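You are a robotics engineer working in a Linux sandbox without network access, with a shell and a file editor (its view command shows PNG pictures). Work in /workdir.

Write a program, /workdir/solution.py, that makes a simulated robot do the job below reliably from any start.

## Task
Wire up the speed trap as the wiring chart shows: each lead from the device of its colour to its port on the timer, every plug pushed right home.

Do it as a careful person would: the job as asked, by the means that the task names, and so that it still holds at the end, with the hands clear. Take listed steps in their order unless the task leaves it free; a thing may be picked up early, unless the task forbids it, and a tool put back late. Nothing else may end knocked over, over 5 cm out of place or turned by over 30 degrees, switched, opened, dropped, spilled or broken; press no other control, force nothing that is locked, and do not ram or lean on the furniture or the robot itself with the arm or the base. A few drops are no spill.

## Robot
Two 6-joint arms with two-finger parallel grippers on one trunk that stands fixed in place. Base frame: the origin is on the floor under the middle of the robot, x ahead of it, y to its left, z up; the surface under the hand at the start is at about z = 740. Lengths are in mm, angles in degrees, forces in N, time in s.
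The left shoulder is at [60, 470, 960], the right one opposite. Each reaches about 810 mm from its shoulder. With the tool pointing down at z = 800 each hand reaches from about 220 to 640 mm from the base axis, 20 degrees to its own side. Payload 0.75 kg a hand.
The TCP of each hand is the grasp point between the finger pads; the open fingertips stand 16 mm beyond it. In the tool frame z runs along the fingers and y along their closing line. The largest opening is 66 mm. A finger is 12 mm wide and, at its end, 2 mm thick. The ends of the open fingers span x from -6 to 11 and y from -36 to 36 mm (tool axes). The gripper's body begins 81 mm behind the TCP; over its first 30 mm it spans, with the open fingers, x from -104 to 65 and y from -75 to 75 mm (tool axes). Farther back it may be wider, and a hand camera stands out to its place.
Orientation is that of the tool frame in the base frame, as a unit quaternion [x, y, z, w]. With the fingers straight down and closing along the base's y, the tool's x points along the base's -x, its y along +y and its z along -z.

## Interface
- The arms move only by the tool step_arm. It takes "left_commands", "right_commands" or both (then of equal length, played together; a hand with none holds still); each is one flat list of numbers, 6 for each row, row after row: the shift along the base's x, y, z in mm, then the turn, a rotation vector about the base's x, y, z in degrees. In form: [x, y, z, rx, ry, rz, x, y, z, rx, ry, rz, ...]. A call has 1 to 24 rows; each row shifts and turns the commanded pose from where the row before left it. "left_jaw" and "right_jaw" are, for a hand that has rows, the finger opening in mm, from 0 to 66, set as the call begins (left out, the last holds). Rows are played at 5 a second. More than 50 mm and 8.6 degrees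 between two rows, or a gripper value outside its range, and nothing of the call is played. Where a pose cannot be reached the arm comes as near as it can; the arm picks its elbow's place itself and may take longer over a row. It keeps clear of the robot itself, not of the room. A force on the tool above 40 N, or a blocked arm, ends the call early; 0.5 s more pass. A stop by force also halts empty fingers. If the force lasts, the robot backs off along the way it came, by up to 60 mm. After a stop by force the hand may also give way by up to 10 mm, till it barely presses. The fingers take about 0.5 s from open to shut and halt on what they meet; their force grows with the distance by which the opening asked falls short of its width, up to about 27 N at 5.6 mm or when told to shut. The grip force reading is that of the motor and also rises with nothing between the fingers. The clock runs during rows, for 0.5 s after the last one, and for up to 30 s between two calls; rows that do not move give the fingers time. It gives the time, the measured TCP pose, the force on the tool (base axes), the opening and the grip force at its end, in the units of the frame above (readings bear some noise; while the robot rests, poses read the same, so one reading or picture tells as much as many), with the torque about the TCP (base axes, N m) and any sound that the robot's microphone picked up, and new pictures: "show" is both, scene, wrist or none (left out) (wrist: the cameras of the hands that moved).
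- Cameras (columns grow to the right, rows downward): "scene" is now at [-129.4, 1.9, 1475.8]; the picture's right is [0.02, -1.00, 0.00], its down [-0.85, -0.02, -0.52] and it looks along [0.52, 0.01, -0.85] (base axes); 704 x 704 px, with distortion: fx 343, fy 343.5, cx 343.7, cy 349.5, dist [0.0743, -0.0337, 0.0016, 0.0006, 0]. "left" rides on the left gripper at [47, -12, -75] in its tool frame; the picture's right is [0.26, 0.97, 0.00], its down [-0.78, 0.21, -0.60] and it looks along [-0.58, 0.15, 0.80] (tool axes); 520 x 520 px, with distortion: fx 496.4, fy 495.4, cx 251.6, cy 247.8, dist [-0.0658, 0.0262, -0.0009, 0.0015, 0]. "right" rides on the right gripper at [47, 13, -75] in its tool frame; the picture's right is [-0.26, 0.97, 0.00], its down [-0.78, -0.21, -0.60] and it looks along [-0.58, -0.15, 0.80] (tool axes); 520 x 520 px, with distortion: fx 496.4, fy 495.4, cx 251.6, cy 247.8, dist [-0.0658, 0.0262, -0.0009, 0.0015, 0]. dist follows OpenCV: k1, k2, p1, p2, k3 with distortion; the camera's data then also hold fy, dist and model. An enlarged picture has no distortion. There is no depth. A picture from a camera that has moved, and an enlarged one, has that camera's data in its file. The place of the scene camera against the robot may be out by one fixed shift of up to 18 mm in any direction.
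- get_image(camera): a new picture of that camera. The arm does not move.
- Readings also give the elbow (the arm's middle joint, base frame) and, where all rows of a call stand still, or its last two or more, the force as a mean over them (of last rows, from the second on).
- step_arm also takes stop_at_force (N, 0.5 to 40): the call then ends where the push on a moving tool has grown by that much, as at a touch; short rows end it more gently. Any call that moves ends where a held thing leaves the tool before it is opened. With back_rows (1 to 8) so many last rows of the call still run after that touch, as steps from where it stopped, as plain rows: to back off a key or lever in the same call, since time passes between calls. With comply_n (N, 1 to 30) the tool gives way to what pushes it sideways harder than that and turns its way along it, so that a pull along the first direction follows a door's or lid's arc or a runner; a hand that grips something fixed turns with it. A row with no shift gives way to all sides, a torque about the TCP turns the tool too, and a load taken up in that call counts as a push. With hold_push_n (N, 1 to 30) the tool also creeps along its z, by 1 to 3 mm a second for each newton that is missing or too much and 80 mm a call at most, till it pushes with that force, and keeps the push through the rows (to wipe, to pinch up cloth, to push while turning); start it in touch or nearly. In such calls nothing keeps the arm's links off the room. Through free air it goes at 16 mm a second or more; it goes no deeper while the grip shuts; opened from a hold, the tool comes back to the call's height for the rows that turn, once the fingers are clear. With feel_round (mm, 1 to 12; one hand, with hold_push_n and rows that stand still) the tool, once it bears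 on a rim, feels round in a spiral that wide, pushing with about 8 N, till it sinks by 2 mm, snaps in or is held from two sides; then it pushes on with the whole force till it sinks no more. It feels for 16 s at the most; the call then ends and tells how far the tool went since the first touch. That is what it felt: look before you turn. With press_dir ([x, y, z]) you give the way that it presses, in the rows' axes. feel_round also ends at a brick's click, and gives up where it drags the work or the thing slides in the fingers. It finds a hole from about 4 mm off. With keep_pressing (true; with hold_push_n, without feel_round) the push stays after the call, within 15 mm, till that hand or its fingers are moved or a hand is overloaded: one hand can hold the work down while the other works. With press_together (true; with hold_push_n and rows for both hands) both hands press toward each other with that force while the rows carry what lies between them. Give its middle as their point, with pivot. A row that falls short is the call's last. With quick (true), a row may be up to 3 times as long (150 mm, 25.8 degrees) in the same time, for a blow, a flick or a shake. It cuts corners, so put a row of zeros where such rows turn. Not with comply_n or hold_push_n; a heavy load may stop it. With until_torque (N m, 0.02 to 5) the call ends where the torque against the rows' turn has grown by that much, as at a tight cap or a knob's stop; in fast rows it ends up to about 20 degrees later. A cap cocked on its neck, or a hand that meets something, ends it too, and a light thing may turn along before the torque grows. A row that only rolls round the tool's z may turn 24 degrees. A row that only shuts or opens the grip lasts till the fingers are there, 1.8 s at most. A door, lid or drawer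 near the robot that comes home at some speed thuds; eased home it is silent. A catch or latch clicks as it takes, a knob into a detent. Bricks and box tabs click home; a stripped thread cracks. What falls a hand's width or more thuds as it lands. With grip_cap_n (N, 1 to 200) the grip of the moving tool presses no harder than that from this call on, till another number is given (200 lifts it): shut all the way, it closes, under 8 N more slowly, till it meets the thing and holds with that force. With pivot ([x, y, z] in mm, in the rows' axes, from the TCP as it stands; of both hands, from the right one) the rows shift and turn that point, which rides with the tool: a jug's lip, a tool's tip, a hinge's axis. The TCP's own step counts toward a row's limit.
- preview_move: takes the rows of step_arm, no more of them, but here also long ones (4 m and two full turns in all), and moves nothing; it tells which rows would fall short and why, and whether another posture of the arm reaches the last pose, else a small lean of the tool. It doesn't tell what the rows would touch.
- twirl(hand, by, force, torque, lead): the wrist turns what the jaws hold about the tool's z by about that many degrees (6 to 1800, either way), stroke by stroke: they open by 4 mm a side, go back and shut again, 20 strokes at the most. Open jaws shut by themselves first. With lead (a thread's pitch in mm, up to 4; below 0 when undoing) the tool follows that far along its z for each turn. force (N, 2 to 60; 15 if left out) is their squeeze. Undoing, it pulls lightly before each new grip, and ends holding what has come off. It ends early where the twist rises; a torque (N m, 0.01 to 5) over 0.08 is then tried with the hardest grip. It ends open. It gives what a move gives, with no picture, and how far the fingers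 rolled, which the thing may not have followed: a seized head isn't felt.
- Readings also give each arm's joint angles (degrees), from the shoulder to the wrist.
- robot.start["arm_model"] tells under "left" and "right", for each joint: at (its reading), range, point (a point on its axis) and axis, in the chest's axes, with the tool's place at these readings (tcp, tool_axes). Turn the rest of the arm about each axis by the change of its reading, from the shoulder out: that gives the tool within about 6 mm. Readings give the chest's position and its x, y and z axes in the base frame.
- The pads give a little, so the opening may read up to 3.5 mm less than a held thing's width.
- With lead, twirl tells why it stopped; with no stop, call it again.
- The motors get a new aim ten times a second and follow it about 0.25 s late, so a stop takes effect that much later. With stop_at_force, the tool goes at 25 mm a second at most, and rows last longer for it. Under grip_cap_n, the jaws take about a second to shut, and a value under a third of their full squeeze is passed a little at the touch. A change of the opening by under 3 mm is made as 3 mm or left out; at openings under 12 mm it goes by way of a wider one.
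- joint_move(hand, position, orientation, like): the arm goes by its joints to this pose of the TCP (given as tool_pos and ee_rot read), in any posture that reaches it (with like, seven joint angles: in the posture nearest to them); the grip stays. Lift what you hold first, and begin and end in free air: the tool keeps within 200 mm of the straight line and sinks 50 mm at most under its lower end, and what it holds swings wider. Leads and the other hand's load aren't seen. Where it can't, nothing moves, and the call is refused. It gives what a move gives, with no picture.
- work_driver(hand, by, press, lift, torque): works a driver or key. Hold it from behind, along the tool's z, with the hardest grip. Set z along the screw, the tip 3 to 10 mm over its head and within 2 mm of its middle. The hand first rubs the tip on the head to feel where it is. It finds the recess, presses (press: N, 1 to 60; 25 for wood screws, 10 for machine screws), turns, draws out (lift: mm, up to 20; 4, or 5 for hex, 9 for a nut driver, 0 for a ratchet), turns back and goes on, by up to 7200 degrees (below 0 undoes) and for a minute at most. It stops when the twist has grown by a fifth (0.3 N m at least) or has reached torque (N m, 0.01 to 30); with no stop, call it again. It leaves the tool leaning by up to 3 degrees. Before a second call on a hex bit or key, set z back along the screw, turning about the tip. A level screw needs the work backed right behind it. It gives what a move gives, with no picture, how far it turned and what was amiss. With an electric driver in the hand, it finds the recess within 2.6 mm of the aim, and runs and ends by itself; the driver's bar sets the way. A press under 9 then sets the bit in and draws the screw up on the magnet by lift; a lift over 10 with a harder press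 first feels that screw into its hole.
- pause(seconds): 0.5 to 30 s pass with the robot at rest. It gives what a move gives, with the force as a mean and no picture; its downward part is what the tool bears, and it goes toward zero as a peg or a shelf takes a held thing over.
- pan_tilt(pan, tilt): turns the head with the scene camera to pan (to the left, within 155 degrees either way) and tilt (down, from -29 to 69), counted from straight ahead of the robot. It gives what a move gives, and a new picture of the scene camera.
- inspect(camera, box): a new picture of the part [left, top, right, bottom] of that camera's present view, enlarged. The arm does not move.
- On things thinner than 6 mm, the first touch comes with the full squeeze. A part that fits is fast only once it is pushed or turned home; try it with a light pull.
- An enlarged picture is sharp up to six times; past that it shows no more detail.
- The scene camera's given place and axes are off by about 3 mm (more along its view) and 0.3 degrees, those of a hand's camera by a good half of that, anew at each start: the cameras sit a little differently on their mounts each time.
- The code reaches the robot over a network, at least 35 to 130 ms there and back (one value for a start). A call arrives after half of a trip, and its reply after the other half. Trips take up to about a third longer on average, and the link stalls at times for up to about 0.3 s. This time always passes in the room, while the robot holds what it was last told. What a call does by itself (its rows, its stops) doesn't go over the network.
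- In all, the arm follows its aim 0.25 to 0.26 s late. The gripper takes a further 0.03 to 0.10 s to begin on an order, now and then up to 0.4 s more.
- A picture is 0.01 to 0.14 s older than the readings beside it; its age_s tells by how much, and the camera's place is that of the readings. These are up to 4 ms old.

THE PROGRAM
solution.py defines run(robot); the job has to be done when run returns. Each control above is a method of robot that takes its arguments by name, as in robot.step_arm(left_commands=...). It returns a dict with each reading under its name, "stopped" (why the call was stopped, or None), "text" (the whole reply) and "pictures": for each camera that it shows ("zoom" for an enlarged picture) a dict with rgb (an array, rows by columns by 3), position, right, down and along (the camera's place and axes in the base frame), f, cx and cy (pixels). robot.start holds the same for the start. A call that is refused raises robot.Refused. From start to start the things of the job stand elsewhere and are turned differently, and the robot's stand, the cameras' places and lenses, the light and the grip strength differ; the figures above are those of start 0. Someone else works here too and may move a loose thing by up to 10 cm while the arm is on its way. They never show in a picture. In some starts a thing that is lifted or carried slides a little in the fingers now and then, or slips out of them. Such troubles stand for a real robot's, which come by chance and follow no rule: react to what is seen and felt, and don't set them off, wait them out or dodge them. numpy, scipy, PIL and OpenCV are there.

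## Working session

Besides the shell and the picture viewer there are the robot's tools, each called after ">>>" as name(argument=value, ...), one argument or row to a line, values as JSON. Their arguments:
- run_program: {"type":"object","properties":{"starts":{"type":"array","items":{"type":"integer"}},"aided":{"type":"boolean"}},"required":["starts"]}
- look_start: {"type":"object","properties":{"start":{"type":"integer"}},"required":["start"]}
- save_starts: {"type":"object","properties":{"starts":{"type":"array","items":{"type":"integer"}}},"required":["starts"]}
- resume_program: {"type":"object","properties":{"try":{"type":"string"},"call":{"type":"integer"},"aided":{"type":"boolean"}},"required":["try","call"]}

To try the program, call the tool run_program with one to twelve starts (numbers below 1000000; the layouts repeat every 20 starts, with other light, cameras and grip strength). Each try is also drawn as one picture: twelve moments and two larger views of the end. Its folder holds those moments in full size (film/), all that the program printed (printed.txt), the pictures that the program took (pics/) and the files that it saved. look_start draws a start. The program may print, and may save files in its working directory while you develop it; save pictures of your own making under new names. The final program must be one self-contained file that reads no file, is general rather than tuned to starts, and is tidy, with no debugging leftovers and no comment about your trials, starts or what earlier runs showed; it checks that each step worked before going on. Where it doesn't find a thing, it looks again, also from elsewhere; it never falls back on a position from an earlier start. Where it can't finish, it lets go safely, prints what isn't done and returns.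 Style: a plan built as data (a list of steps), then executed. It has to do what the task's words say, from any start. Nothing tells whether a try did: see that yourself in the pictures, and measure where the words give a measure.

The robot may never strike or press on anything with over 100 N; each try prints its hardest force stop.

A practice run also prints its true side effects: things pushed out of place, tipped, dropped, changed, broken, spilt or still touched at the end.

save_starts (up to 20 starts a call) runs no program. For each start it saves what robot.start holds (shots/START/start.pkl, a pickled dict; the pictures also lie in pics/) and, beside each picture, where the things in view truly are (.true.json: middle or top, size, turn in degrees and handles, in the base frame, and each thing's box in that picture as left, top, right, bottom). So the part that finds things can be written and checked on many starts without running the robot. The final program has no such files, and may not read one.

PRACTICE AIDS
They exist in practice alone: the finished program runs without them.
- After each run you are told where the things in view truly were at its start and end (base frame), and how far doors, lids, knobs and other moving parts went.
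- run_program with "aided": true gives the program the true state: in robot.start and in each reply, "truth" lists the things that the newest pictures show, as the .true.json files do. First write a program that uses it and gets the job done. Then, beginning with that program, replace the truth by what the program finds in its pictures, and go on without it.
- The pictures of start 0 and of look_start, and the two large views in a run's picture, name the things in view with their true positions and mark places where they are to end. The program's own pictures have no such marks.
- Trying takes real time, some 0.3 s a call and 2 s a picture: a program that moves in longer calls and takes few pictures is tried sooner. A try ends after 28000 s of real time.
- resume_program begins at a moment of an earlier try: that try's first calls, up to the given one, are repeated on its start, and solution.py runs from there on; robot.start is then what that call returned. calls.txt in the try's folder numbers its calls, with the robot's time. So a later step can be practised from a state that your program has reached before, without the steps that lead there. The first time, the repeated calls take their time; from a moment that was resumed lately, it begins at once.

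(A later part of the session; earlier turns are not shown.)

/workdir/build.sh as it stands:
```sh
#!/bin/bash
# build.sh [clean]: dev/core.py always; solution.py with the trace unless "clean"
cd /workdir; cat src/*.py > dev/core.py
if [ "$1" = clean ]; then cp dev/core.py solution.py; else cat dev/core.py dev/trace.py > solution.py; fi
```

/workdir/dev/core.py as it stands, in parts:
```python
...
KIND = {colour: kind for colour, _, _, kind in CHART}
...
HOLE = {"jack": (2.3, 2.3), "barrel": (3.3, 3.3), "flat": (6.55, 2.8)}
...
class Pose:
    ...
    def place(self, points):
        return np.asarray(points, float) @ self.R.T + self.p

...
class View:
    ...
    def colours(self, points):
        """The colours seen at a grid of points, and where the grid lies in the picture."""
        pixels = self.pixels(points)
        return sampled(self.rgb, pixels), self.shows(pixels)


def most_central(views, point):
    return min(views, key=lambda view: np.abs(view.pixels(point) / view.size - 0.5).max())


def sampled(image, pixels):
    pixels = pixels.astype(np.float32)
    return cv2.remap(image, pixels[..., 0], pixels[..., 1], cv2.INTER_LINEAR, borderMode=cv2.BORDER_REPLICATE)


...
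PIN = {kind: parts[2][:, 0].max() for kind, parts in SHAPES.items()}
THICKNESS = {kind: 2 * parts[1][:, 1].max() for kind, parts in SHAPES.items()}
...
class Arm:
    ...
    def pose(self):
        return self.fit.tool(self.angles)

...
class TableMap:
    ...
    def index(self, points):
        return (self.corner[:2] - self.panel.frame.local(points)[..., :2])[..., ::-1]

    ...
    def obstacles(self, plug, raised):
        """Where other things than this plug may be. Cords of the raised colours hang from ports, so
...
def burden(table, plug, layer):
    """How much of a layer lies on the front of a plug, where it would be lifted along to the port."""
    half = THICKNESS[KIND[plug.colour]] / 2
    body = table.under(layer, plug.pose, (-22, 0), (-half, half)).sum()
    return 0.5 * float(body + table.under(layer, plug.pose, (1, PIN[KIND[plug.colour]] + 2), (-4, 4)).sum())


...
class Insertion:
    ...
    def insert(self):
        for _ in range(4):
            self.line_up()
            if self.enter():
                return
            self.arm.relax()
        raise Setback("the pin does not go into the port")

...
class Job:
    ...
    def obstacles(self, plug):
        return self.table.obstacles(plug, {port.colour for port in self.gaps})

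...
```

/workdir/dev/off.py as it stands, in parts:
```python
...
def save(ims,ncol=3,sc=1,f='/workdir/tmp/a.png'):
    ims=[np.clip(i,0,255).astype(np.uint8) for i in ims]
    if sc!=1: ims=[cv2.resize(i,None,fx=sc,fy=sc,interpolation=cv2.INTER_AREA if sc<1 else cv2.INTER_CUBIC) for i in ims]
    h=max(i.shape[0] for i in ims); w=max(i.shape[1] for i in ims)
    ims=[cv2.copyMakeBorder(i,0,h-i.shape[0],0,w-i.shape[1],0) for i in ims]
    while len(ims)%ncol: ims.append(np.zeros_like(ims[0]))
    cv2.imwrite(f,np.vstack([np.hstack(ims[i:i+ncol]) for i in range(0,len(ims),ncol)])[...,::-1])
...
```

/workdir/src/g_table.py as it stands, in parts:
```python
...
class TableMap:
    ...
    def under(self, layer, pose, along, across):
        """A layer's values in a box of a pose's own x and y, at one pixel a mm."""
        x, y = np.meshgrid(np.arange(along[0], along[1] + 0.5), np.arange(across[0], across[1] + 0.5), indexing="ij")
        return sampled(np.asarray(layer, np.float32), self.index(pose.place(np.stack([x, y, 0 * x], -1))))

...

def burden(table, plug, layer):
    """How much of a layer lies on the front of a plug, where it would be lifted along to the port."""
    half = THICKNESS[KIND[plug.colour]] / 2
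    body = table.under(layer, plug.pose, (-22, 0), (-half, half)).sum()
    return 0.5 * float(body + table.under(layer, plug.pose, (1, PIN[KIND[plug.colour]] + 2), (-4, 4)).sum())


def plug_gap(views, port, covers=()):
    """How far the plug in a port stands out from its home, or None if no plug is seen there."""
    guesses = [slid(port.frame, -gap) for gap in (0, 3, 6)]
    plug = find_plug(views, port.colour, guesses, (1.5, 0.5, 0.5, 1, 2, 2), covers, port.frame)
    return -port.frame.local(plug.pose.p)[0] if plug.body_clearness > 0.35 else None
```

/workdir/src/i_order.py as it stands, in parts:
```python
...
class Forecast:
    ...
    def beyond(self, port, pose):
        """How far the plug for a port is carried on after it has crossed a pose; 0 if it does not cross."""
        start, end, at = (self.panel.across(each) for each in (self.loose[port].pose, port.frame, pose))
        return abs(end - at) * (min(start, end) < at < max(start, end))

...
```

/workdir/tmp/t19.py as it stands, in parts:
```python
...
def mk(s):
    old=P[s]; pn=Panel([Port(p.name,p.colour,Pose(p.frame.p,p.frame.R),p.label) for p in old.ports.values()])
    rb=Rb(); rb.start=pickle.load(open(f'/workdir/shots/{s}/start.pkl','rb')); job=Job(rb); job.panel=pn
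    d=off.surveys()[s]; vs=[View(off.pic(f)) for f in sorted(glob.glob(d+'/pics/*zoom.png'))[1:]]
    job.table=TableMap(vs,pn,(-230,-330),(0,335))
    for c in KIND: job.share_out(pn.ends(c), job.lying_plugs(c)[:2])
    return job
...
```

```bash
cd /workdir && cat src/i_order.py src/j_job.py src/k_run.py
```

```text
# ---------------------------------------------------------------- the order of work

HALF_CORD = 182.0


def cord_course(panel, ends):
    """Roughly where the halves of a lead come to lie between plugs at two poses: in a V toward the robot."""
    tails = np.array([slid(end, -TAIL).p for end in ends])
    spread = (tails[0] - tails[1]) @ panel.left / 2
    bend = tails.mean(0) - panel.inward * math.sqrt(max(HALF_CORD ** 2 - spread ** 2, 0))
    t = np.linspace(0, 1, 30)[:, None]
    return [np.vstack([np.linspace(end.p, tail, 6), (1 - t) ** 2 * tail + 2 * t * (1 - t) * slid(end, -TAIL - 35).p + t ** 2 * bend])
            for end, tail in zip(ends, tails)]


def nearest_pass(cords, pose, back, front):
    """How near cords pass, seen from above, to a stretch of a pose's own x axis."""
    x, y, _ = pose.local(np.vstack(cords)).T
    return np.hypot(x - np.clip(x, back, front), y).min()


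def covering(cords, pose):
    """How likely it is that these cords come to lie on a loose plug."""
    return float(np.clip((24 - nearest_pass(cords, pose, -28, 12)) / 10, 0, 1))


class Forecast:
    """What the cords will do as the loose plugs go to their ports.

    A cord that is laid over a loose plug keeps the fingers from it. A plug whose cord lies under
    another lead drags that lead along when it is carried across it, and so does a plug that is
    carried far while the other end of its own lead is still loose.
    """

    def __init__(self, panel, table, loose):
        self.panel, self.table, self.loose = panel, table, loose
        self.hindrance = lru_cache(maxsize=None)(self.hindrance)

    def cords(self, colour, done):
        """The halves of a lead that hang from ports, once these further ports have their plugs."""
        ports = self.panel.ends(colour)
        lying = [port in self.loose and port not in done for port in ports]
        course = cord_course(self.panel, [self.loose[port].pose if free else port.frame for port, free in zip(ports, lying)])
        return [half for half, free in zip(course, lying) if not free]

    def beyond(self, port, pose):
        """How far the plug for a port is carried on after it has crossed a pose; 0 if it does not cross."""
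        start, end, at = (self.panel.across(each) for each in (self.loose[port].pose, port.frame, pose))
        return abs(end - at) * (min(start, end) < at < max(start, end))

    def hindrance(self, port, colour, done):
        """What one lead, of which the done ends are plugged in by then, adds to the risk of a move."""
        plug, cords = self.loose[port], self.cords(colour, done)
        lying = [self.loose[end].pose for end in self.panel.ends(colour) if end in self.loose and end not in done]
        risk = 3 * covering(cords, plug.pose) if cords else 0.0
        if colour == port.colour:
            way = abs(self.panel.across(plug.pose) - self.panel.across(port.frame))
            partners = [pose for pose in lying if pose is not plug.pose]
            return risk + sum(max(way - 60, 0) / 70 + 5 * (self.beyond(port, pose) > 0) for pose in partners)
        if not cords:
            return min(burden(self.table, plug, self.table.layers[colour] > 0.75) / 5, 5)
        ends = lying + [end.frame for end in self.panel.ends(colour) if end in done or end not in self.loose]
        if nearest_pass(cords, plug.pose, -TAIL - HALF_CORD, -TAIL) < 10:
            risk += max(self.beyond(port, end) for end in ends) / (30 if lying else 80)
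        if lying:
            risk += 1.0 if abs(self.panel.across(ends[0]) - self.panel.across(ends[1])) > 120 else 0.1
        return risk

    def order(self):
        """The ports of the loose plugs in the order of least risk."""
        leads = {colour: frozenset(self.panel.ends(colour)) for colour in KIND}

        @lru_cache(maxsize=None)
        def rest(done):
            ways = []
            for port in self.loose:
                if port not in done:
                    risk, order = rest(done | {port})
                    risk += sum(self.hindrance(port, colour, done & ends) for colour, ends in leads.items())
                    ways.append((risk, (port, *order)))
            return min(ways, key=lambda way: way[0], default=(0.0, ()))

        return list(rest(frozenset())[1])

    def cords_before(self, port, order):
        """All the ways in which cords will hang until it is this port's turn."""
        earlier = order[:order.index(port)] if port in order else order
        return [half for count, other in enumerate(earlier, 1) for half in self.cords(other.colour, earlier[:count])]


# ---------------------------------------------------------------- the job

@dataclass
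class Stance:
    """How a hand holds a plug: the fingers' lean, and the roll about the pin at the port."""
    arm: Arm
    tilt: float
    roll: float = 0.0
    cost: float = 0.0


# Leans and rolls, each with its drawback.
TILTS = {18: 0.0, 12: 0.8, 25: 1.0, 32: 2.5, 6: 3.0}
RELAY_TILTS = {**TILTS, 0: 3.5, 42: 5.0, -10: 5.0}
ROLLS = {0: 0.0, 10: 2.0, 20: 4.0}
HEAD_TURNS = ((0, 58), (12, 54), (-12, 54), (0, 48))
COVERED = 16.0
HOME_GAP = 1.5
DRAG_HEIGHT = 7.0
MOVES_PER_PORT = 9


class Job:
    """What is known of the table, and the things that can be done on it."""

    def __init__(self, robot):
        self.robot = robot
        self.arms = [Arm(robot, "left"), Arm(robot, "right")]
        self.wide = self.panel = self.table = None
        self.surveyed = False
        self.loose = {}  # port: the lying plug that is meant for it
        self.gaps = {}  # port with a plug in it: how far that stands out, None while it is hidden
        self.vouched = {}  # port whose plug a hand camera saw home: what the head camera made of it
        self.seen_closely, self.mistaken = [], []
        self.setbacks, self.chance = 0, np.random.default_rng(0)
        self.port_stances = lru_cache(maxsize=None)(self.port_stances)

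    def other(self, arm):
        return self.arms[arm is self.arms[0]]

    def park(self):
        for arm in self.arms:
            arm.park()

    def is_home(self, port):
        gap = self.gaps.get(port, math.inf)
        return port in self.vouched if gap is None else gap < HOME_GAP + self.vouched.get(port, 0.0)

    def touched(self):
        self.surveyed, self.seen_closely, self.mistaken = False, [], []

    # -- looking

    def scene_zoom(self, point, half=62):
        middle = np.clip(self.wide.pixels(point), half, self.wide.size - half)
        box = [int(value) for value in np.r_[middle - half, middle + half]]
        return View(self.robot.inspect(camera="scene", box=box)["pictures"]["zoom"])

    def find_ports(self):
        self.park()
        if self.setbacks:
            pan, tilt = HEAD_TURNS[(self.setbacks - 1) % len(HEAD_TURNS)]
            self.robot.pan_tilt(pan=pan, tilt=tilt)
        self.wide = View(self.robot.get_image(camera="scene")["pictures"]["scene"])
        left, right = rough_row(self.wide)
        views = [self.scene_zoom(left + share * (right - left)) for share in (0.17, 0.5, 0.83)]
        self.panel = find_panel(views, left, right)

    def calibrate(self, arm):
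        panel = self.panel
        end = panel.span[arm.sign > 0] - arm.sign * 60
        for back, height, yaw in ((190, 130, 0), (150, 100, 20), (220, 160, -15)):
            place = Pose(panel.frame.place([-back, end, height]), tool_axes(panel.yaw - arm.sign * yaw, 22))
            if arm.ease(place) > 0 and arm.look_from(place, panel)[1] >= 4:
                return arm.park()
        raise Setback(f"the {arm.side} hand's camera does not find the devices")

    def survey(self):
        """Maps the table, sees which ports hold plugs, and finds the plugs for the others."""
        if self.surveyed:
            return
        self.park()
        panel = self.panel
        low, high = panel.span[0] - 110, panel.span[1] + 45
        views = [self.scene_zoom(panel.frame.place([-125, low + share * (high - low), 0])) for share in (0.18, 0.5, 0.82)]
        self.table = TableMap(views, panel, (-290, low), (0, high))
        for port in panel.ports.values():
            self.survey_port(port, most_central(views, port.frame.p))
        self.loose = {}
        for colour in KIND:
            ports = [port for port in panel.ends(colour) if port not in self.gaps]
            if ports:
                self.share_out(ports, self.lying_plugs(colour)[:len(ports)])
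        self.surveyed = True

    def survey_port(self, port, view):
        empty = locate_port(view, port.frame, port.kind, 1.5)[1] > 0.35
        gap = None if empty and port not in self.gaps else plug_gap([view], port)
        if gap is not None or (port in self.gaps and not empty):
            self.gaps[port] = gap
        else:
            self.forget(port)

    def forget(self, port):
        self.gaps.pop(port, None)
        self.vouched.pop(port, None)

    def lying_plugs(self, colour):
        close = [plug for plug in self.seen_closely if plug.colour == colour]
        known = close + [plug for plug in self.mistaken if plug.colour == colour]
        return close + [plug for plug in self.table.plugs(colour, FAINT_MERIT)
                        if all(apart(plug.pose, other.pose) > 10 for other in known)]

    def share_out(self, ports, plugs):
        """Each plug is meant for the port on its own side, so that the lead gets no twist."""
        if len(plugs) == 1:
            ports = sorted(ports, key=lambda port: np.linalg.norm(port.frame.p - plugs[0].pose.p))
        left = np.cross(UP, sum(plug.pose.R[:, 0] for plug in plugs) + 0.5 * self.panel.inward)
        self.loose.update(zip(ports, sorted(plugs, key=lambda plug: -plug.pose.p @ left)))

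    def close_map(self, arm, place, middle, reach):
        """The table round a point, as a hand's camera shows it from a place."""
        view, spot = arm.look_from(place, self.panel)[0], self.panel.frame.local(middle)[:2]
        return TableMap([view], self.panel, spot - reach, spot + reach, finger_hulls(arm.pose, WIDE))

    def search(self, colour):
        """Looks over the table with the hands' cameras for a plug that the head camera does not show."""
        panel, known = self.panel, [plug for plug in self.loose.values() if plug.colour == colour]
        self.surveyed = False
        for back in (70, 170, 260):
            for y in np.arange(panel.span[0] - 50, panel.span[1] + 50, 90):
                middle = panel.frame.place([-back, y, 0])
                arm = self.arms[middle[1] < 0]
                places = (arm.facing(middle, tool_axes(panel.yaw, tilt), 240) for tilt in (-25, -10, 5, 20))
                place = next((place for place in places if arm.ease(place) > 0 and hand_is_clear(panel, place, WIDE)
                              and np.linalg.norm(place.p[:2]) > 250), None)
                if place:
                    self.other(arm).park()
                    for plug in self.close_map(arm, place, middle, 110).plugs(colour):
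                        if all(apart(plug.pose, other.pose) > 10 for other in known):
                            return self.seen_closely.append(plug)
        raise Setback(f"a {colour} plug is not to be found")

    def find_again(self, arm, plug, place):
        """The plug as the camera of the hand above it shows it."""
        table = self.close_map(arm, place, middle_of(plug.pose), 70)
        seen = next((seen for seen in table.plugs(plug.colour) if apart(seen.pose, plug.pose) < 15), None)
        if seen is None:
            guesses = [plug.pose @ level_pose([x, y, 0], 0) for x in (-3, 3) for y in (-3, 3)]
            seen = find_plug(table.views, plug.colour, guesses, LYING_DOUBT, table.covers)
        self.surveyed = False
        if seen.body_clearness < 0.25:
            self.mistaken.append(plug)
            raise Setback(f"the {plug.colour} plug is not where it was seen")
        if seen.pose.R[:, 0] @ plug.pose.R[:, 0] < 0.85:
            self.seen_closely = [seen] + [other for other in self.seen_closely if other is not plug]
            raise Setback(f"the {plug.colour} plug points another way than it seemed")
        return lying_flat(seen.pose, self.panel)

    # -- choosing

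    def whim(self):
        """A random drawback, so that a choice that has failed is not simply made again."""
        return self.chance.uniform(0, 4 * self.setbacks)

    def obstacles(self, plug):
        return self.table.obstacles(plug, {port.colour for port in self.gaps})

    def port_stances(self, port):
        """The ways in which a hand reaches a port, the easiest first."""
        found = []
        for arm, tilt, roll in product(self.arms, TILTS, [0] if port.kind == "flat" else ROLLS):
            near, home = (tool_at_port(port, usual_hold(tilt), -arm.sign * roll, depth) for depth in (-45, PIN[port.kind]))
            ease = arm.ease(near.shifted(30 * UP), home.shifted(3 * self.panel.inward))
            if ease > 0 and hand_is_clear(self.panel, home):
                found.append(Stance(arm, tilt, -arm.sign * roll, TILTS[tilt] + ROLLS[roll] + 0.15 * max(20 - ease, 0)))
        if not found:
            raise Setback(f"neither hand reaches {port.name}")
        return sorted(found, key=lambda stance: stance.cost)

    def can_take(self, arm, tool, width, margin=0.0):
        return (hand_is_clear(self.panel, tool, width) and fingers_miss(self.gaps, tool, width)
                and arm.ease(tool.shifted(CARRY_HEIGHT * UP), tool) > margin)

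    def hover_place(self, arm, plug, tool):
        """A place over a plug from which the hand sees it, turned as it will take it."""
        above = Pose(tool.p + middle_of(plug.pose) - tool.place(FINGERTIP) - AXIS_HEIGHT * UP, tool.R)
        places = (backed_off(above, distance, 16) for distance in (62, 100, 130))
        return next((place for place in places if hand_is_clear(self.panel, place, WIDE) and arm.ease(place) > -3), None)

    def takes(self, plug, stances, choice):
        """The pairs of a stance and a grip with which a plug can be taken, the best first."""
        for stance, grip in sorted(product(stances, choice), key=lambda pair: pair[0].cost + pair[1].cost + self.whim()):
            tool = plug.pose @ grip.hold(stance.tilt).inverse()
            if self.can_take(stance.arm, tool, grip.opening) and self.hover_place(stance.arm, plug, tool):
                yield stance, grip

    def direct_take(self, port, tolerance):
        """How the plug for a port can go there in one move, if it is free and within one hand's reach."""
        plug = self.loose[port]
        obstacles = self.obstacles(plug)
        tolerance -= burden(self.table, plug, obstacles)
        choice = [grip for grip in grips(self.table, plug, obstacles) if grip.firm and grip.cost < tolerance]
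        for stance, grip in self.takes(plug, self.port_stances(port), choice):
            if hand_is_clear(self.panel, tool_at_port(port, grip.hold(stance.tilt), stance.roll, PIN[port.kind])):
                return stance, grip
        return None

    def watch_place(self, watcher, port):
        for (yaw, tilt), distance in product(((68, 37), (60, 35), (76, 37), (52, 32)), range(310, 520, 30)):
            place = watcher.facing(port.frame.p, tool_axes(self.panel.yaw - watcher.sign * yaw, tilt), distance)
            if watcher.ease(place) > 0:
                return place
        raise Setback(f"the {watcher.side} hand finds no place from which to watch {port.name}")

    def spots(self, port, plug, cords, dragged):
        """Places on the table for a plug as (drawback, pose), the best first: bare, near, and where
        none of these cords will lie."""
        table, panel = self.table, self.panel
        obstacles = self.obstacles(plug)
        to_come = blurred(np.max([table.stroke(cord, 6) for cord in cords], 0), 5) if cords else 0 * obstacles
        taken = np.max([obstacles, to_come, ~table.shown], 0).astype(np.float32)
        points = table.points[::6, ::6]
        x, y, _ = np.moveaxis(panel.frame.local(points), -1, 0)
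        way, ground = np.linalg.norm(points - plug.pose.p, axis=-1), blurred(obstacles, 6)
        crossed = np.mean([sampled(ground, table.index(middle_of(plug.pose) + share * (points - plug.pose.p)))
                           for share in np.linspace(0, 1, 12)], 0)
        cost = way * (0.4 + crossed * (4 if dragged else 1.5)) + 0.15 * np.maximum(-x - 110, 0)
        partner = panel.partner(port)
        beside = y - panel.across(self.loose[partner].pose if partner in self.loose else partner.frame)
        cost += np.clip(15 - beside * np.sign(panel.across(port.frame) - panel.across(partner.frame)), 0, 40) * 1.5
        cost[(x > -42) | (x < -200) | (y > panel.span[1]) | (way < 14) | (way > (90 if dragged else 500))] = math.inf
        present, found = wrapped(heading(plug.pose.R[:, 0]) - panel.yaw), []
        for yaw in {-60, -40, -20, 0, 20, 40, 60, round(present)}:
            swing = abs(wrapped(yaw - present))
            if swing <= 125:
                u, v = kernel_axes(56, yaw)
                room = ((u > -34) & (u < 16) & (v < THICKNESS[port.kind] / 2 + 9)) + 0.06 * ((u < 26) & (v < 28))
                total = cost + cv2.filter2D(taken, -1, room)[::6, ::6] + 0.15 * swing + 0.3 * abs(yaw) + 5 * self.whim()
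                found += [(value, point, yaw) for value, point in zip(total.ravel(), points.reshape(-1, 3)) if value < math.inf]
        return ((value, level_pose(point, panel.yaw + yaw)) for value, point, yaw in sorted(found, key=lambda spot: spot[0]))

    def free_spot(self, port, plug, arm, hold, cords=(), dragged=False):
        """Where this hand best lays a plug down; if it can, where one move will take it to its port."""
        takers = {(stance.arm, stance.tilt) for stance in self.port_stances(port)}
        least, best = math.inf, None
        for cost, spot in self.spots(port, plug, cords, dragged):
            if cost > least:
                break
            if not any(self.can_take(taker, spot @ usual_hold(tilt).inverse(), 28, 8) for taker, tilt in takers):
                cost += 25 if dragged or cords else 300
            if cost < least and self.can_take(arm, spot @ hold.inverse(), 28, 3):
                least, best = cost, spot
        if best is None:
            raise Setback(f"there is no free place for the {plug.colour} plug")
        return best

    # -- doing

    def pick(self, plug, stance, grip):
        """Shuts the fingers on a lying plug. Returns how it sits in the tool's frame."""
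        arm, hold = stance.arm, grip.hold(stance.tilt)
        lying = self.find_again(arm, plug, self.hover_place(arm, plug, plug.pose @ hold.inverse()))
        tool = (lying @ hold.inverse()).shifted((lying @ grip.place).R[:, 1] * (grip.gaps[0] - grip.gaps[1]) / 2)
        arm.play([STILL], jaw=grip.opening)
        arm.go(tool.shifted(50 * UP), tool.shifted(24 * UP), speed=15)
        arm.go(tool.shifted(15 * UP), speed=5, trust=0.6)
        self.touched()
        arm.go(tool.shifted(-1.0 * UP), speed=4, trust=0.0, stop_at_force=25)
        arm.relax()
        arm.play([STILL] * 4, jaw=0)
        if not arm.holds:
            raise Setback(f"the {arm.side} hand has missed the {plug.colour} plug")
        return hold.shifted((arm.pose.local((lying @ grip.place).p) - (hold @ grip.place).p) * [1, 0, 1])

    def lay_down(self, arm, tool, height):
        """Carries what a hand holds at a height over the table to where the tool has this pose."""
        arm.go(arm.pose.shifted(max(tool.p[2] + height - arm.pose.p[2], 1.0) * UP), speed=15, trust=0.0)
        arm.go(tool.shifted(height * UP), tool.shifted(min(height, 15) * UP), speed=6 if height < 15 else 20)
        arm.go(tool.shifted(1.5 * UP), speed=5, trust=0.0, stop_at_force=25)
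        arm.relax(jaw=arm.width + 11)
        arm.shift(-60 * arm.pose.R[:, 2], 15)

    def relay(self, port, cords=()):
        """Moves the plug for a port to a better place on the table. From under a cord it is dragged out."""
        plug = self.loose[port]
        obstacles = self.obstacles(plug)
        stances = [Stance(arm, tilt, cost=cost + 0.5 * (arm.sign * plug.pose.p[1] < 0))
                   for arm in self.arms for tilt, cost in RELAY_TILTS.items()]
        stance, grip = next(self.takes(plug, stances, grips(self.table, plug, obstacles)), (None, None))
        if grip is None:
            raise Setback(f"no hand can take the {plug.colour} plug")
        dragged = grip.thickness < THICKNESS[port.kind] or grip.cost + burden(self.table, plug, obstacles) > COVERED
        hold = grip.hold(stance.tilt)
        spot = self.free_spot(port, plug, stance.arm, hold, cords, dragged)
        self.pick(plug, stance, grip)
        height = DRAG_HEIGHT if dragged else min(16 + apart(spot, plug.pose) / 2, CARRY_HEIGHT - AXIS_HEIGHT)
        self.lay_down(stance.arm, spot @ hold.inverse(), height)

    def put_back(self, port, stance):
        """Takes the held plug away from its port and lays it on the table."""
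        arm, hold = stance.arm, usual_hold(stance.tilt)
        arm.shift(-25 * self.panel.inward, 5)
        below = Plug(port.colour, lying_flat(slid(port.frame, -70), self.panel), None)
        self.lay_down(arm, self.free_spot(port, below, arm, hold) @ hold.inverse(), CARRY_HEIGHT - AXIS_HEIGHT)

    def plug_in(self, port, stance, grip):
        arm, watcher = stance.arm, self.other(stance.arm)
        place = self.watch_place(watcher, port)
        insertion = Insertion(self.panel, port, arm, watcher, self.pick(self.loose[port], stance, grip), stance.roll)
        check_hold(arm, port.kind)
        arm.go(arm.pose.shifted((CARRY_HEIGHT - AXIS_HEIGHT) * UP), speed=15, trust=0.0)
        try:
            arm.go(insertion.tool_at(-45).shifted(30 * UP), insertion.tool_at(-26), speed=20)
            check_hold(arm, port.kind)
            watcher.look_from(place, self.panel)
            insertion.insert()
        except Setback:
            watcher.park()
            if arm.holds:
                self.put_back(port, stance)
            raise
        self.gaps[port] = None
        insertion.drive_home()
        insertion.let_go()

    def reseat(self, port):
        """Looks closely at a plug that may not be home. Pushes it again, or else takes it out."""
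        stance = self.port_stances(port)[0]
        insertion = Insertion(self.panel, port, stance.arm, self.other(stance.arm), None, stance.roll)
        gap = insertion.look_closely(stance.tilt)
        if gap is not None and gap < HOME_GAP:
            self.vouched[port] = max(self.gaps[port] or 0.0, 0.0)
            return
        self.touched()
        if gap is not None:
            insertion.push_again(stance.tilt, gap)
            gap = insertion.look_closely(stance.tilt)
        if gap is None:
            self.forget(port)
        elif gap > HOME_GAP:
            insertion.pull_out(stance.tilt, gap)
            self.forget(port)
            self.put_back(port, stance)

    def wire(self, port, order):
        """Gets a plug home in this port. Plugs that its cord would cover are first moved aside."""
        relays, cleared = 0, {port}
        for _ in range(MOVES_PER_PORT):
            self.survey()
            if self.is_home(port):
                return
            if port in self.gaps:
                self.reseat(port)
                continue
            if port not in self.loose:
                self.search(port.colour)
                continue
            take = self.direct_take(port, COVERED * 2 ** max(relays - 1, 0))
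            if take is None:
                relays += 1
                self.relay(port)
                continue
            forecast = Forecast(self.panel, self.table, self.loose)
            cords = forecast.cords(port.colour, [port])
            in_the_way = [other for other, plug in self.loose.items()
                          if other not in cleared and covering(cords, plug.pose) > 0.4]
            if in_the_way and self.setbacks < 2:
                cleared.add(in_the_way[0])
                self.relay(in_the_way[0], forecast.cords_before(in_the_way[0], order[order.index(port):]))
            else:
                self.plug_in(port, *take)
        raise Setback(f"the plug for {port.name} is not home after {MOVES_PER_PORT} moves")

    def withdraw(self):
        """Puts down what a hand holds, lifts the hands clear and parks them."""
        self.surveyed = False
        for arm in self.arms if self.panel else ():
            ahead, _, height = self.panel.frame.local(arm.pose.place(FINGERTIP))
            if arm.holds and ahead < -40 and height > 8:
                arm.shift((4 - height) * UP, 5, stop_at_force=25)
            if height < 75:
                arm.relax(jaw=max(arm.width + 10, 22) if arm.width < 20 else None)
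                arm.shift(-60 * arm.pose.R[:, 2], 15)
        self.park()


# ---------------------------------------------------------------- the plan

ROUNDS = 4


@dataclass
class Step:
    title: str
    action: Callable
    tries: int


def setup_plan(job):
    return [Step("find the ports", job.find_ports, 1 + len(HEAD_TURNS)),
            *(Step(f"calibrate the {arm.side} arm", partial(job.calibrate, arm), 2) for arm in job.arms),
            Step("survey the table", job.survey, 2)]


def wiring_plan(job):
    """A step for each port whose plug is not home, and a last look at all of them."""
    waiting = [port for port in job.panel.ports.values() if not job.is_home(port)]
    order = [port for port in waiting if port in job.gaps] + Forecast(job.panel, job.table, job.loose).order()
    order += [port for port in waiting if port not in order]
    steps = [Step(f"plug the {port.colour} lead into {port.name}", partial(job.wire, port, order), 4) for port in order]
    return steps and steps + [Step("check all the ports", job.survey, 2)]


def perform(job, step):
    """Tries a step until it has worked. Tells whether it has."""
    for setbacks in range(step.tries):
        job.setbacks = setbacks
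        try:
            step.action()
            return True
        except (Setback, job.robot.Refused) as trouble:
            print(f"Setback in '{step.title}': {trouble}")
            job.withdraw()
    return False


def run(robot):
    job = Job(robot)
    if not all(perform(job, step) for step in setup_plan(job)):
        print("Not done: no lead is plugged in.")
        return
    for _ in range(ROUNDS):
        for step in wiring_plan(job):
            perform(job, step)
    job.withdraw()
    undone = [f"{port.colour} lead in {port.name}" for port in job.panel.ports.values() if not job.is_home(port)]
    print(f"Not done: {', '.join(undone)}." if undone else "All ten plugs are home.")
```

```bash
cd /workdir && cat dev/trace.py && cat tmp/t19.py && cat dev/off.py && cat tmp/lg.sh tmp/sv.sh
```

```text
# ======== development trace
import pickle, time as _time, functools
np.set_printoptions(precision=2, suppress=True, linewidth=220)
_N = [0]; _T = [0.0]; _LAST = {}
def _log(*a): print('%6.1f' % _T[0], *a)
def _save(tag, ims, ncol=2):
    _N[0] += 1
    ims = [np.clip(i, 0, 255).astype(np.uint8) for i in ims]
    h = max(i.shape[0] for i in ims); w = max(i.shape[1] for i in ims)
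    ims = [cv2.copyMakeBorder(i, 0, h - i.shape[0], 0, w - i.shape[1], 0) for i in ims]
    cv2.imwrite(f'd{_N[0]:03d}_{tag}.jpg', np.hstack(ims)[..., ::-1]); return f'd{_N[0]:03d}'
def _overlay(v, pose, colour, covers=(), wall=None):
    im = np.clip(v.rgb, 0, 255).astype(np.uint8).copy()
    e = Edges(v, colour, pose, 1.0, covers, wall)
    for c in covers: cv2.polylines(im, [Hull(v, c).pixels.astype(np.int32)], True, (0, 255, 255), 1)
    for p in v.pixels(e.points): cv2.circle(im, tuple(np.rint(p * 16).astype(int)), 10, (255, 0, 255), -1, cv2.LINE_AA, 4)
    return im
def _mosaic(views, points):
    image = np.zeros(points.shape, np.float32); best = np.zeros(points.shape[:2])
    for view in views:
        pixels = view.pixels(points); inset = np.minimum(pixels, view.size - 1 - pixels).min(-1); b = inset > best
        image[b] = sampled(view.rgb, pixels)[b]; best[b] = inset[b]
    return image
def _wrap(owner, name, after=None, before=None):
    old = getattr(owner, name) if not isinstance(owner, dict) else owner[name]
    def new(*a, **k):
        if before: before(*a, **k)
        try: r = old(*a, **k)
        except Setback as e:
            if after and name in ('measure',): after(None, *a, **k)
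            raise
        if after: after(r, *a, **k)
        return r
    if isinstance(owner, dict): owner[name] = new
    else: setattr(owner, name, new)
_G = globals()
def _take(r, self, reply):
    _T[0] = reply.get('t', _T[0])
    if reply.get('stopped'): _log('  !! stopped', self.side, reply['stopped'][:70], self.force)
    if reply.get('sound'): _log('  sound', reply['sound'])
_wrap(Arm, 'take', _take)
def _fit(r, views, colour, guess, doubt, covers=(), wall=None): _LAST['fit'] = (r, views, covers, wall); _LAST['n'] = _LAST.get('n', 0) + 1
_wrap(_G, 'fit_plug', _fit); _wrap(_G, 'find_plug', _fit)
_wrap(_G, 'locate_port', lambda r, *a, **k: _LAST.setdefault('q', []).append(round(r[1], 2)))
_wrap(Calibration, 'learn', lambda r, self, view, *a: _log('  learn', r, self.mean[:9]))
def _pre_measure(self, *a, **k): _LAST.update(n=0, q=[], plug=self.plug)
def _measure(r, self, *a, **k):
    plug, views, covers, wall = _LAST['fit']; n = _LAST['n']
    ims = [_overlay(v, plug.pose, plug.colour, covers, wall) for v in views]
    for im, v in zip(ims, views): cv2.circle(im, tuple(np.rint(v.pixels(self.port.frame.p)).astype(int)), 2, (0, 255, 0), -1)
    f = _save('m', ims)
    _log('  measure', f, 'n', n, 'q', _LAST['q'], 'sup', plug.support.ravel(), 'moved', _LAST['plug'].change_to(plug.pose), 'tip', self.port.frame.local(plug.pose.place([self.pin, 0, 0])), turn_of(plug.pose.R), 'anch', *self.anchors.values())
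_wrap(Insertion, 'measure', _measure, _pre_measure)
_wrap(Insertion, 'approach', lambda r, self, *d: _log('  approach', d, self.tip, turn_of(self.plug.R), self.arm.force))
_wrap(Insertion, 'push', lambda r, self, f: _log('  push', f, self.tip, turn_of(self.plug.R), self.arm.force, self.arm.width))
_wrap(Insertion, 'push_again', None, lambda self, *a: _log('  PUSH AGAIN', a))
_wrap(Insertion, 'let_go', None, lambda self, *a: _log('  letgo', self.tip, self.arm.force, self.arm.width))
_wrap(Insertion, 'pull_out', lambda r, self, *a: _log('  pulled', self.tip, self.arm.force), lambda self, *a: _log('  PULL OUT', a))
def _gap(r, self, *a):
    plug, views, covers, wall = _LAST['fit']
    _log('  gap', _save('gap', [_overlay(views[0], plug.pose, plug.colour, covers, wall)]), r if r is None else round(float(r), 1), self.port.name, plug.support)
_wrap(Insertion, 'look_closely', _gap)
_wrap(_G, 'plug_gap', lambda r, views, port, *a: _LAST.setdefault('gaps', {}).update({port.name.replace('timer ', 't'): '%s/%.2f' % (None if r is None else round(r, 1), _LAST['fit'][0].body_clearness)}))
_K = 1.3
def _px(job, points): return np.rint((np.array([40, job.table.corner[1] + 20]) - job.panel.frame.local(points)[..., :2])[..., ::-1] * _K).astype(np.int32)
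def _picture(job):
    t = job.table; pn = job.panel
    pts = grid(pn.frame.place([40, t.corner[1] + 20, 6]), -pn.left / _K, -pn.inward / _K, int(_K * (t.points.shape[1] - 30)), 390)
    im = _mosaic(t.views, pts).clip(0, 255).astype(np.uint8).copy()
    for p in job.loose.values(): _mark(job, im, p.pose, (255, 0, 255))
    return im
def _mark(job, im, pose, c, w=1):
    a, b = _px(job, pose.place([[8, 0, 0], [-28, 0, 0]])).tolist(); cv2.line(im, a, b, c, w); cv2.circle(im, a, 2, (0, 0, 0), -1)
def _show(job, text):
    if _LAST.get('file'):
        cv2.putText(_LAST['im'], text, (5, 380 - 18 * _LAST['lines']), 0, 0.6, (0, 0, 0), 2); _LAST['lines'] += 1
        cv2.imwrite(_LAST['file'], _LAST['im'][..., ::-1])
def _survey(r, self):
    if _LAST['was']: return
    im = _picture(self); f = _save('survey', [im]); _LAST.update(im=im, file=f + '_survey.jpg', lines=0)
    _log('SURVEY', f, 'home', sum(map(self.is_home, self.panel.ports.values())), ' '.join(f'{k}:{v}' for k, v in _LAST['gaps'].items()), '|', ' '.join('%s%.2f' % (p.colour[0], p.clearness) for p in self.loose.values()))
    if 'panel' not in _LAST: _LAST['panel'] = 1; pickle.dump([(p.name, p.colour, p.frame.p, p.frame.R, p.label) for p in self.panel.ports.values()], open('panel.pkl', 'wb'))
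_wrap(Job, 'survey', _survey, lambda self: _LAST.update(gaps={}, was=self.surveyed))
_wrap(Forecast, 'order', lambda r, self: r and _log('ORDER', [p.name for p in r]))
def _where(job, pose): return '(%.0f %.0f %.0f)' % (*job.panel.frame.local(pose.p)[:2], heading(pose.R[:, 0]))
_wrap(Job, 'plug_in', None, lambda self, port, *a: _LAST.update(what='plug %s %s' % (port.colour, port.name)))
def _relay(self, port, cords=()):
    _LAST.update(what='%s %s %s' % ('shift' if cords else 'relay', port.colour, port.name))
    if 'im' in _LAST:
        for c in cords: cv2.polylines(_LAST['im'], [_px(self, c)], False, (0, 160, 160), 1)
_wrap(Job, 'relay', None, _relay)
def _prepick(self, plug, stance, grip):
    _LAST['target'] = plug
    _log('MOVE', _LAST['what'], stance.arm.side, 'tilt', stance.tilt, 'roll', stance.roll, _where(self, plug.pose), 'grip %.0f/%.0f' % (-grip.place.p[0], heading(grip.place.R[:, 0])), grip.gaps, 'cost %.1f' % grip.cost, 'burden %.1f' % burden(self.table, plug, self.obstacles(plug)), _LAST.pop('spot', ''))
    if 'im' in _LAST: cv2.circle(_LAST['im'], _px(self, (plug.pose @ grip.place).p).tolist(), 14, (0, 0, 0), 1); _show(self, _LAST['what'])
_wrap(Job, 'pick', lambda r, self, plug, stance, grip: _log('  width', stance.arm.width), _prepick)
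def _again(r, self, arm, plug, place):
    t = _LAST['map']; _log('  hover', _save('hover', [_overlay(t.views[0], r, plug.colour, t.covers)]), 'moved', plug.pose.change_to(r)[[0, 1, 5]])
_wrap(Job, 'find_again', _again)
_wrap(Job, 'close_map', lambda r, *a: _LAST.update(map=r))
_wrap(Job, 'search', None, lambda self, c: _log('SEARCH', c))
_wrap(Job, 'put_back', None, lambda self, *a: _log('PUT BACK'))
_wrap(Job, 'withdraw', None, lambda self: _log('WITHDRAW'))
def _go(r, self, *poses, **k):
    if k.get('stop_at_force'): _log('  down', poses[-1].change_to(self.pose), self.force)
_wrap(Arm, 'go', _go)
def _spot(r, self, port, plug, arm, hold, cords=(), dragged=False):
    _LAST['spot'] = ('drag ' if dragged else 'to ') + _where(self, r)
    if 'im' in _LAST: _mark(self, _LAST['im'], r, (0, 0, 0), 3)
_wrap(Job, 'free_spot', _spot)
_run = run
def run(robot):
    try: _run(robot)
    finally: print(' ' * 3000 + 'end t=%.0f' % _T[0])
# offline: order + first moves on survey layouts
import sys,os; sys.path.insert(0,'/workdir/dev'); sys.path.insert(0,'/workdir')
import off, pickle, glob, time, numpy as np
from solution import *
import solution as S
P=pickle.load(open('/workdir/tmp/panels.pkl','rb'))
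class Rb: pass
def mk(s):
    old=P[s]; pn=Panel([Port(p.name,p.colour,Pose(p.frame.p,p.frame.R),p.label) for p in old.ports.values()])
    rb=Rb(); rb.start=pickle.load(open(f'/workdir/shots/{s}/start.pkl','rb')); job=Job(rb); job.panel=pn
    d=off.surveys()[s]; vs=[View(off.pic(f)) for f in sorted(glob.glob(d+'/pics/*zoom.png'))[1:]]
    job.table=TableMap(vs,pn,(-230,-330),(0,335))
    for c in KIND: job.share_out(pn.ends(c), job.lying_plugs(c)[:2])
    return job
if __name__=='__main__':
  os.chdir('/workdir/tmp')
  S._log=lambda *a:None
  short=lambda p: p.colour[0]+str(1+job.panel.ends(p.colour).index(p))
  for s in map(int,sys.argv[1:]):
    job=mk(s); t0=time.time(); f=Forecast(job.panel,job.table,job.loose); o=f.order(); t1=time.time()-t0
    out=[]
    for k,p in enumerate(o):
        r=sum(f.hindrance(p,c,frozenset(o[:k])&frozenset(job.panel.ends(c))) for c in KIND)
        cords=f.cords(p.colour,o[:k+1])
        cov=[short(q) for q in o[k+1:] if covering(cords,job.loose[q].pose)>0.4]
        out.append(short(p)+('' if job.direct_take(p,1e9) else 'R')+('(%.1f)'%r if r>.45 else '')+(str(cov).replace("'",'') if cov else ''))
    print('%2d'%s,' '.join(out),'%.1fs'%t1)
import sys,json,glob,pickle,time; sys.path.insert(0,'/workdir/dev')
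import numpy as np, cv2
from core import *
np.set_printoptions(precision=2,suppress=True,linewidth=200)
def pic(f):
    f=f[:-4] if f.endswith('.png') else f
    j=json.load(open(f+'.json')); j['rgb']=cv2.imread(f+'.png')[...,::-1].copy(); return j
def vw(f): return View(pic(f))
def surveys():
    out={}
    for d in glob.glob('/workdir/runs/00[34]_start*'): out[int(d.split('start')[1])]=d
    return dict(sorted(out.items()))
def panel_of(s):
    d=surveys()[s]
    l,r=rough_row(vw(d+'/pics/001_scene'))
    return find_panel([vw(f) for f in sorted(glob.glob(d+'/pics/*zoom.png'))[1:]],l,r)
def save(ims,ncol=3,sc=1,f='/workdir/tmp/a.png'):
    ims=[np.clip(i,0,255).astype(np.uint8) for i in ims]
    if sc!=1: ims=[cv2.resize(i,None,fx=sc,fy=sc,interpolation=cv2.INTER_AREA if sc<1 else cv2.INTER_CUBIC) for i in ims]
    h=max(i.shape[0] for i in ims); w=max(i.shape[1] for i in ims)
    ims=[cv2.copyMakeBorder(i,0,h-i.shape[0],0,w-i.shape[1],0) for i in ims]
    while len(ims)%ncol: ims.append(np.zeros_like(ims[0]))
    cv2.imwrite(f,np.vstack([np.hstack(ims[i:i+ncol]) for i in range(0,len(ims),ncol)])[...,::-1])
def overlay(v,pose,colour,covers=(),sc=1,wall=None):
    im=np.clip(v.rgb,0,255).astype(np.uint8).copy()
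    if sc!=1: im=cv2.resize(im,None,fx=sc,fy=sc,interpolation=cv2.INTER_CUBIC)
    e=Edges(v,colour,pose,1.0,covers,wall)
    for c in covers: cv2.polylines(im,[((Hull(v,c).pixels+.5)*sc-.5).astype(np.int32)],True,(0,255,255),1)
    for p in v.pixels(e.points): cv2.circle(im,tuple(np.rint(((p+.5)*sc-.5)*16).astype(int)),10,(255,0,255),-1,cv2.LINE_AA,4)
    return im
def mosaic(views, points):
    """The grid of points as seen by whichever view shows each best."""
    image = np.zeros(points.shape, np.float32)
    best = np.zeros(points.shape[:2])
    for view in views:
        pixels = view.pixels(points)
        inset = np.minimum(pixels, view.size - 1 - pixels).min(-1)
        better = inset > best
        image[better] = sampled(view.rgb, pixels)[better]
        best[better] = inset[better]
    return image, best > 1


#!/bin/bash
grep -E "MOVE|SETBACK|!!|AGAIN|not done|hover| gap |width|Error|Trace" $1/printed.txt | cut -c1-${2:-150}
#!/bin/bash
# sv.sh rundir [ncol scale first last]
python3 /workdir/tmp/cat.py /workdir/tmp/a.png ${2:-3} ${3:-0.65} $(ls $1/d*survey.jpg | sed -n "${4:-1},${5:-15}p")
```

```bash
cd /workdir && ./build.sh && cat > tmp/t21.py <<'EOF'
import sys; sys.path.insert(0,'/workdir/tmp')
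from t19 import *
S._log=lambda *a:None
ims=[]
for s in map(int,sys.argv[1:]):
    job=mk(s)
    for port,plug in job.loose.items():
        if port.colour!='blue': continue
        t=job.table
        ob=job.obstacles(plug)
        x,y=np.meshgrid(np.arange(25,-45,-0.25),np.arange(20,-20,-0.25),indexing='ij')
        pts=plug.pose.place(np.stack([x,y,0*x],-1))
        im=most_central(t.views,plug.pose.p).colours(pts)[0]
        o=sampled(ob,t.index(pts))
        b=burden(t,plug,ob)
        lay={c:round(burden(t,plug,t.layers[c]>0.75),1) for c in KIND if c!='blue'}
        print(s,port.name,round(b,1),lay)
        im2=im*0.5+o[...,None]*127
        ims+= [im,im2]
off.save(ims,8,1)
EOF
python3 tmp/t21.py 0 1 2 3 4 5 6 7
```

```text
0 timer OUT 0.0 {'white': 0.0, 'green': 0.0, 'yellow': 0.0, 'red': 0.0}
0 DISPLAY 0.0 {'white': 0.0, 'green': 0.0, 'yellow': 0.0, 'red': 0.0}
1 timer OUT 0.0 {'white': 0.0, 'green': 0.0, 'yellow': 0.0, 'red': 0.0}
1 DISPLAY 0.0 {'white': 0.0, 'green': 0.0, 'yellow': 0.0, 'red': 0.0}
2 timer OUT 0.0 {'white': 0.0, 'green': 0.0, 'yellow': 0.0, 'red': 0.0}
2 DISPLAY 0.0 {'white': 0.0, 'green': 0.0, 'yellow': 0.0, 'red': 0.0}
3 timer OUT 21.9 {'white': 0.0, 'green': 0.0, 'yellow': 0.0, 'red': 22.5}
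3 DISPLAY 0.0 {'white': 0.0, 'green': 0.0, 'yellow': 0.0, 'red': 0.0}
4 timer OUT 0.9 {'white': 0.0, 'green': 0.0, 'yellow': 0.0, 'red': 1.1}
4 DISPLAY 0.0 {'white': 0.0, 'green': 0.0, 'yellow': 0.0, 'red': 0.0}
5 timer OUT 0.0 {'white': 0.0, 'green': 0.0, 'yellow': 0.0, 'red': 0.0}
5 DISPLAY 0.0 {'white': 0.0, 'green': 0.0, 'yellow': 0.0, 'red': 0.0}
6 timer OUT 0.0 {'white': 0.0, 'green': 0.0, 'yellow': 0.0, 'red': 0.0}
6 DISPLAY 0.0 {'white': 0.0, 'green': 0.0, 'yellow': 0.0, 'red': 0.0}
7 timer OUT 0.0 {'white': 0.0, 'green': 0.0, 'yellow': 0.0, 'red': 0.0}
7 DISPLAY 0.0 {'white': 0.0, 'green': 0.0, 'yellow': 0.0, 'red': 0.0}
```

View /workdir/tmp/a.png

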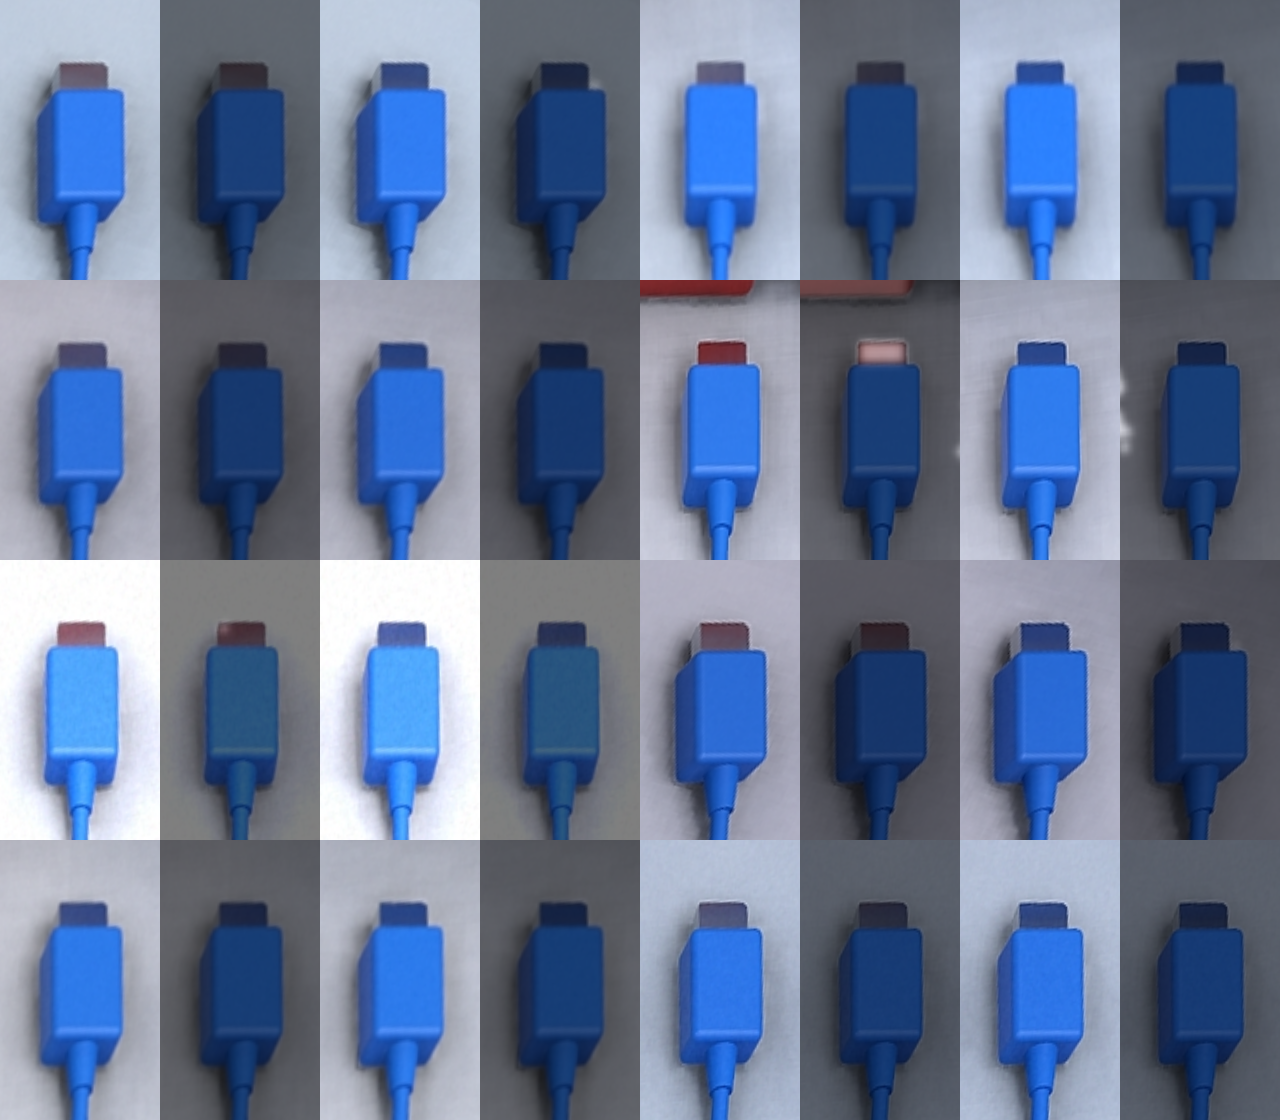

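```bash
cd /workdir && python3 - <<'EOF'
import re
p='src/g_table.py'; s=open(p).read()
old=s[s.index('def burden('):s.index('def plug_gap(')]
new='''def burden(table, plug, layer):
    """How much of a layer lies on the front of a plug, where it would be lifted along to the port.
    The pin mirrors the devices, so the strips beside it count in its stead."""
    kind = KIND[plug.colour]
    half, pin = THICKNESS[kind] / 2, HOLE[kind][0] + 1.5
    boxes = [((-22, 0), (-half, half)), ((2, PIN[kind]), (pin, pin + 3)), ((2, PIN[kind]), (-pin - 3, -pin))]
    return 0.5 * float(sum(table.under(layer, plug.pose, *box).sum() for box in boxes))


'''
s=s.replace(old,new); open(p,'w').write(s)
p='src/i_order.py'; s=open(p).read()
s=s.replace("5 * (self.beyond(port, pose) > 0)","8 * (self.beyond(port, pose) > 0)"); open(p,'w').write(s)
EOF
./build.sh; python3 tmp/t19.py 0 1 2 3 4 5 6 7 8 9 10 12 13 14 16 17 18 19
cat > tmp/lg.sh <<'EOF'
#!/bin/bash
grep -E "MOVE|Setback|ORDER|SEARCH|PUT BACK|PULL|Not done|All ten|!!|AGAIN| gap |Error|Trace|sound|end t" $1/printed.txt | sed 's/  */ /g' | cut -c1-${2:-150}
EOF
```

```text
 0 w2 y1[y2] w1 g1(2.5) g2[r1] b2 b1 r2R(1.3) r1(3.1) y2(4.1) 0.0s
 1 w2 w1 g1(2.6) g2R[y2] r2(0.6) r1 y1 y2(2.7) b2 b1R 0.1s
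 2 w2 y1[y2] w1 g1(2.7) g2R[r1] r2R(1.5) r1(4.7) y2(2.7) b2 b1 0.0s
 3 w2 w1 g1R(2.2) g2[r1] b2 b1 r2(1.2) r1(3.0) y1 y2(1.0) 0.0s
 4 y2(2.4)[r1] y1[r1] w2 w1(0.8) g1(2.1) g2[r1] b2 b1R r2(1.0) r1(5.8) 0.0s
 5 r2R(1.2) r1[g2] y2(2.4)[w2] y1 w2 w1(1.0) g1(2.1) g2(4.6) b2 b1R 0.0s
 6 w2 w1[y1] g1(2.6) g2 r2R(1.0) r1 y2(3.6) y1(3.0) b2 b1 0.1s
 7 r2R(1.5)[g2] r1[g1, g2] y2(2.9) y1 w2 w1(0.8) g1(5.7) g2(4.6) b2 b1 0.0s
 8 r2R(1.5)[g2] r1[g2] w2 y1[y2] w1 y2(4.1) g1(2.2) g2R(4.6) b2 b1R 0.0s
 9 r2(1.3)[g2] r1[g2] w2 y1 w1 y2(1.2) g1(2.3) g2(4.1) b2 b1R 0.0s
10 w2 y1[y2] w1 g1(3.1) g2R b2 r2(0.9) b1(1.1) r1 y2(4.0) 0.0s
12 y2(2.6)[r1] y1[r1] w2 w1(0.8) g1(2.4) g2R b2 b1[r2] r2(2.6) r1(3.0) 0.0s
13 w2 y1[y2] w1[y2] g1(2.4) g2 b2 b1[r2] r2(4.0) r1 y2(5.9) 0.0s
14 w2 w1[y1, y2] r2R(1.6)[g2] r1[g2] g1(2.2) g2(4.5) y1(3.0) y2(3.0) b1R(1.9) b2 0.0s
16 w2 y2(2.7)[r1] y1[r1] w1(1.9) g1(2.4) g2 b2 b1 r2(1.0) r1(3.0) 0.0s
17 w2 w1 g1(2.4) g2[r1] b2 b1R r2(1.4) r1(4.6) y2(5.0) y1 0.0s
18 w1(1.5)[y2, y1] w2[y2, y1] g1(2.6) g2 r2R(1.0) r1 y2(6.8) y1(3.0) b2 b1R 0.0s
19 g1R(2.5)[w1] g2[r1, w1] b2 b1 r2(1.3) r1(3.0) y2(2.5) y1 w2 w1(3.8) 0.0s
```

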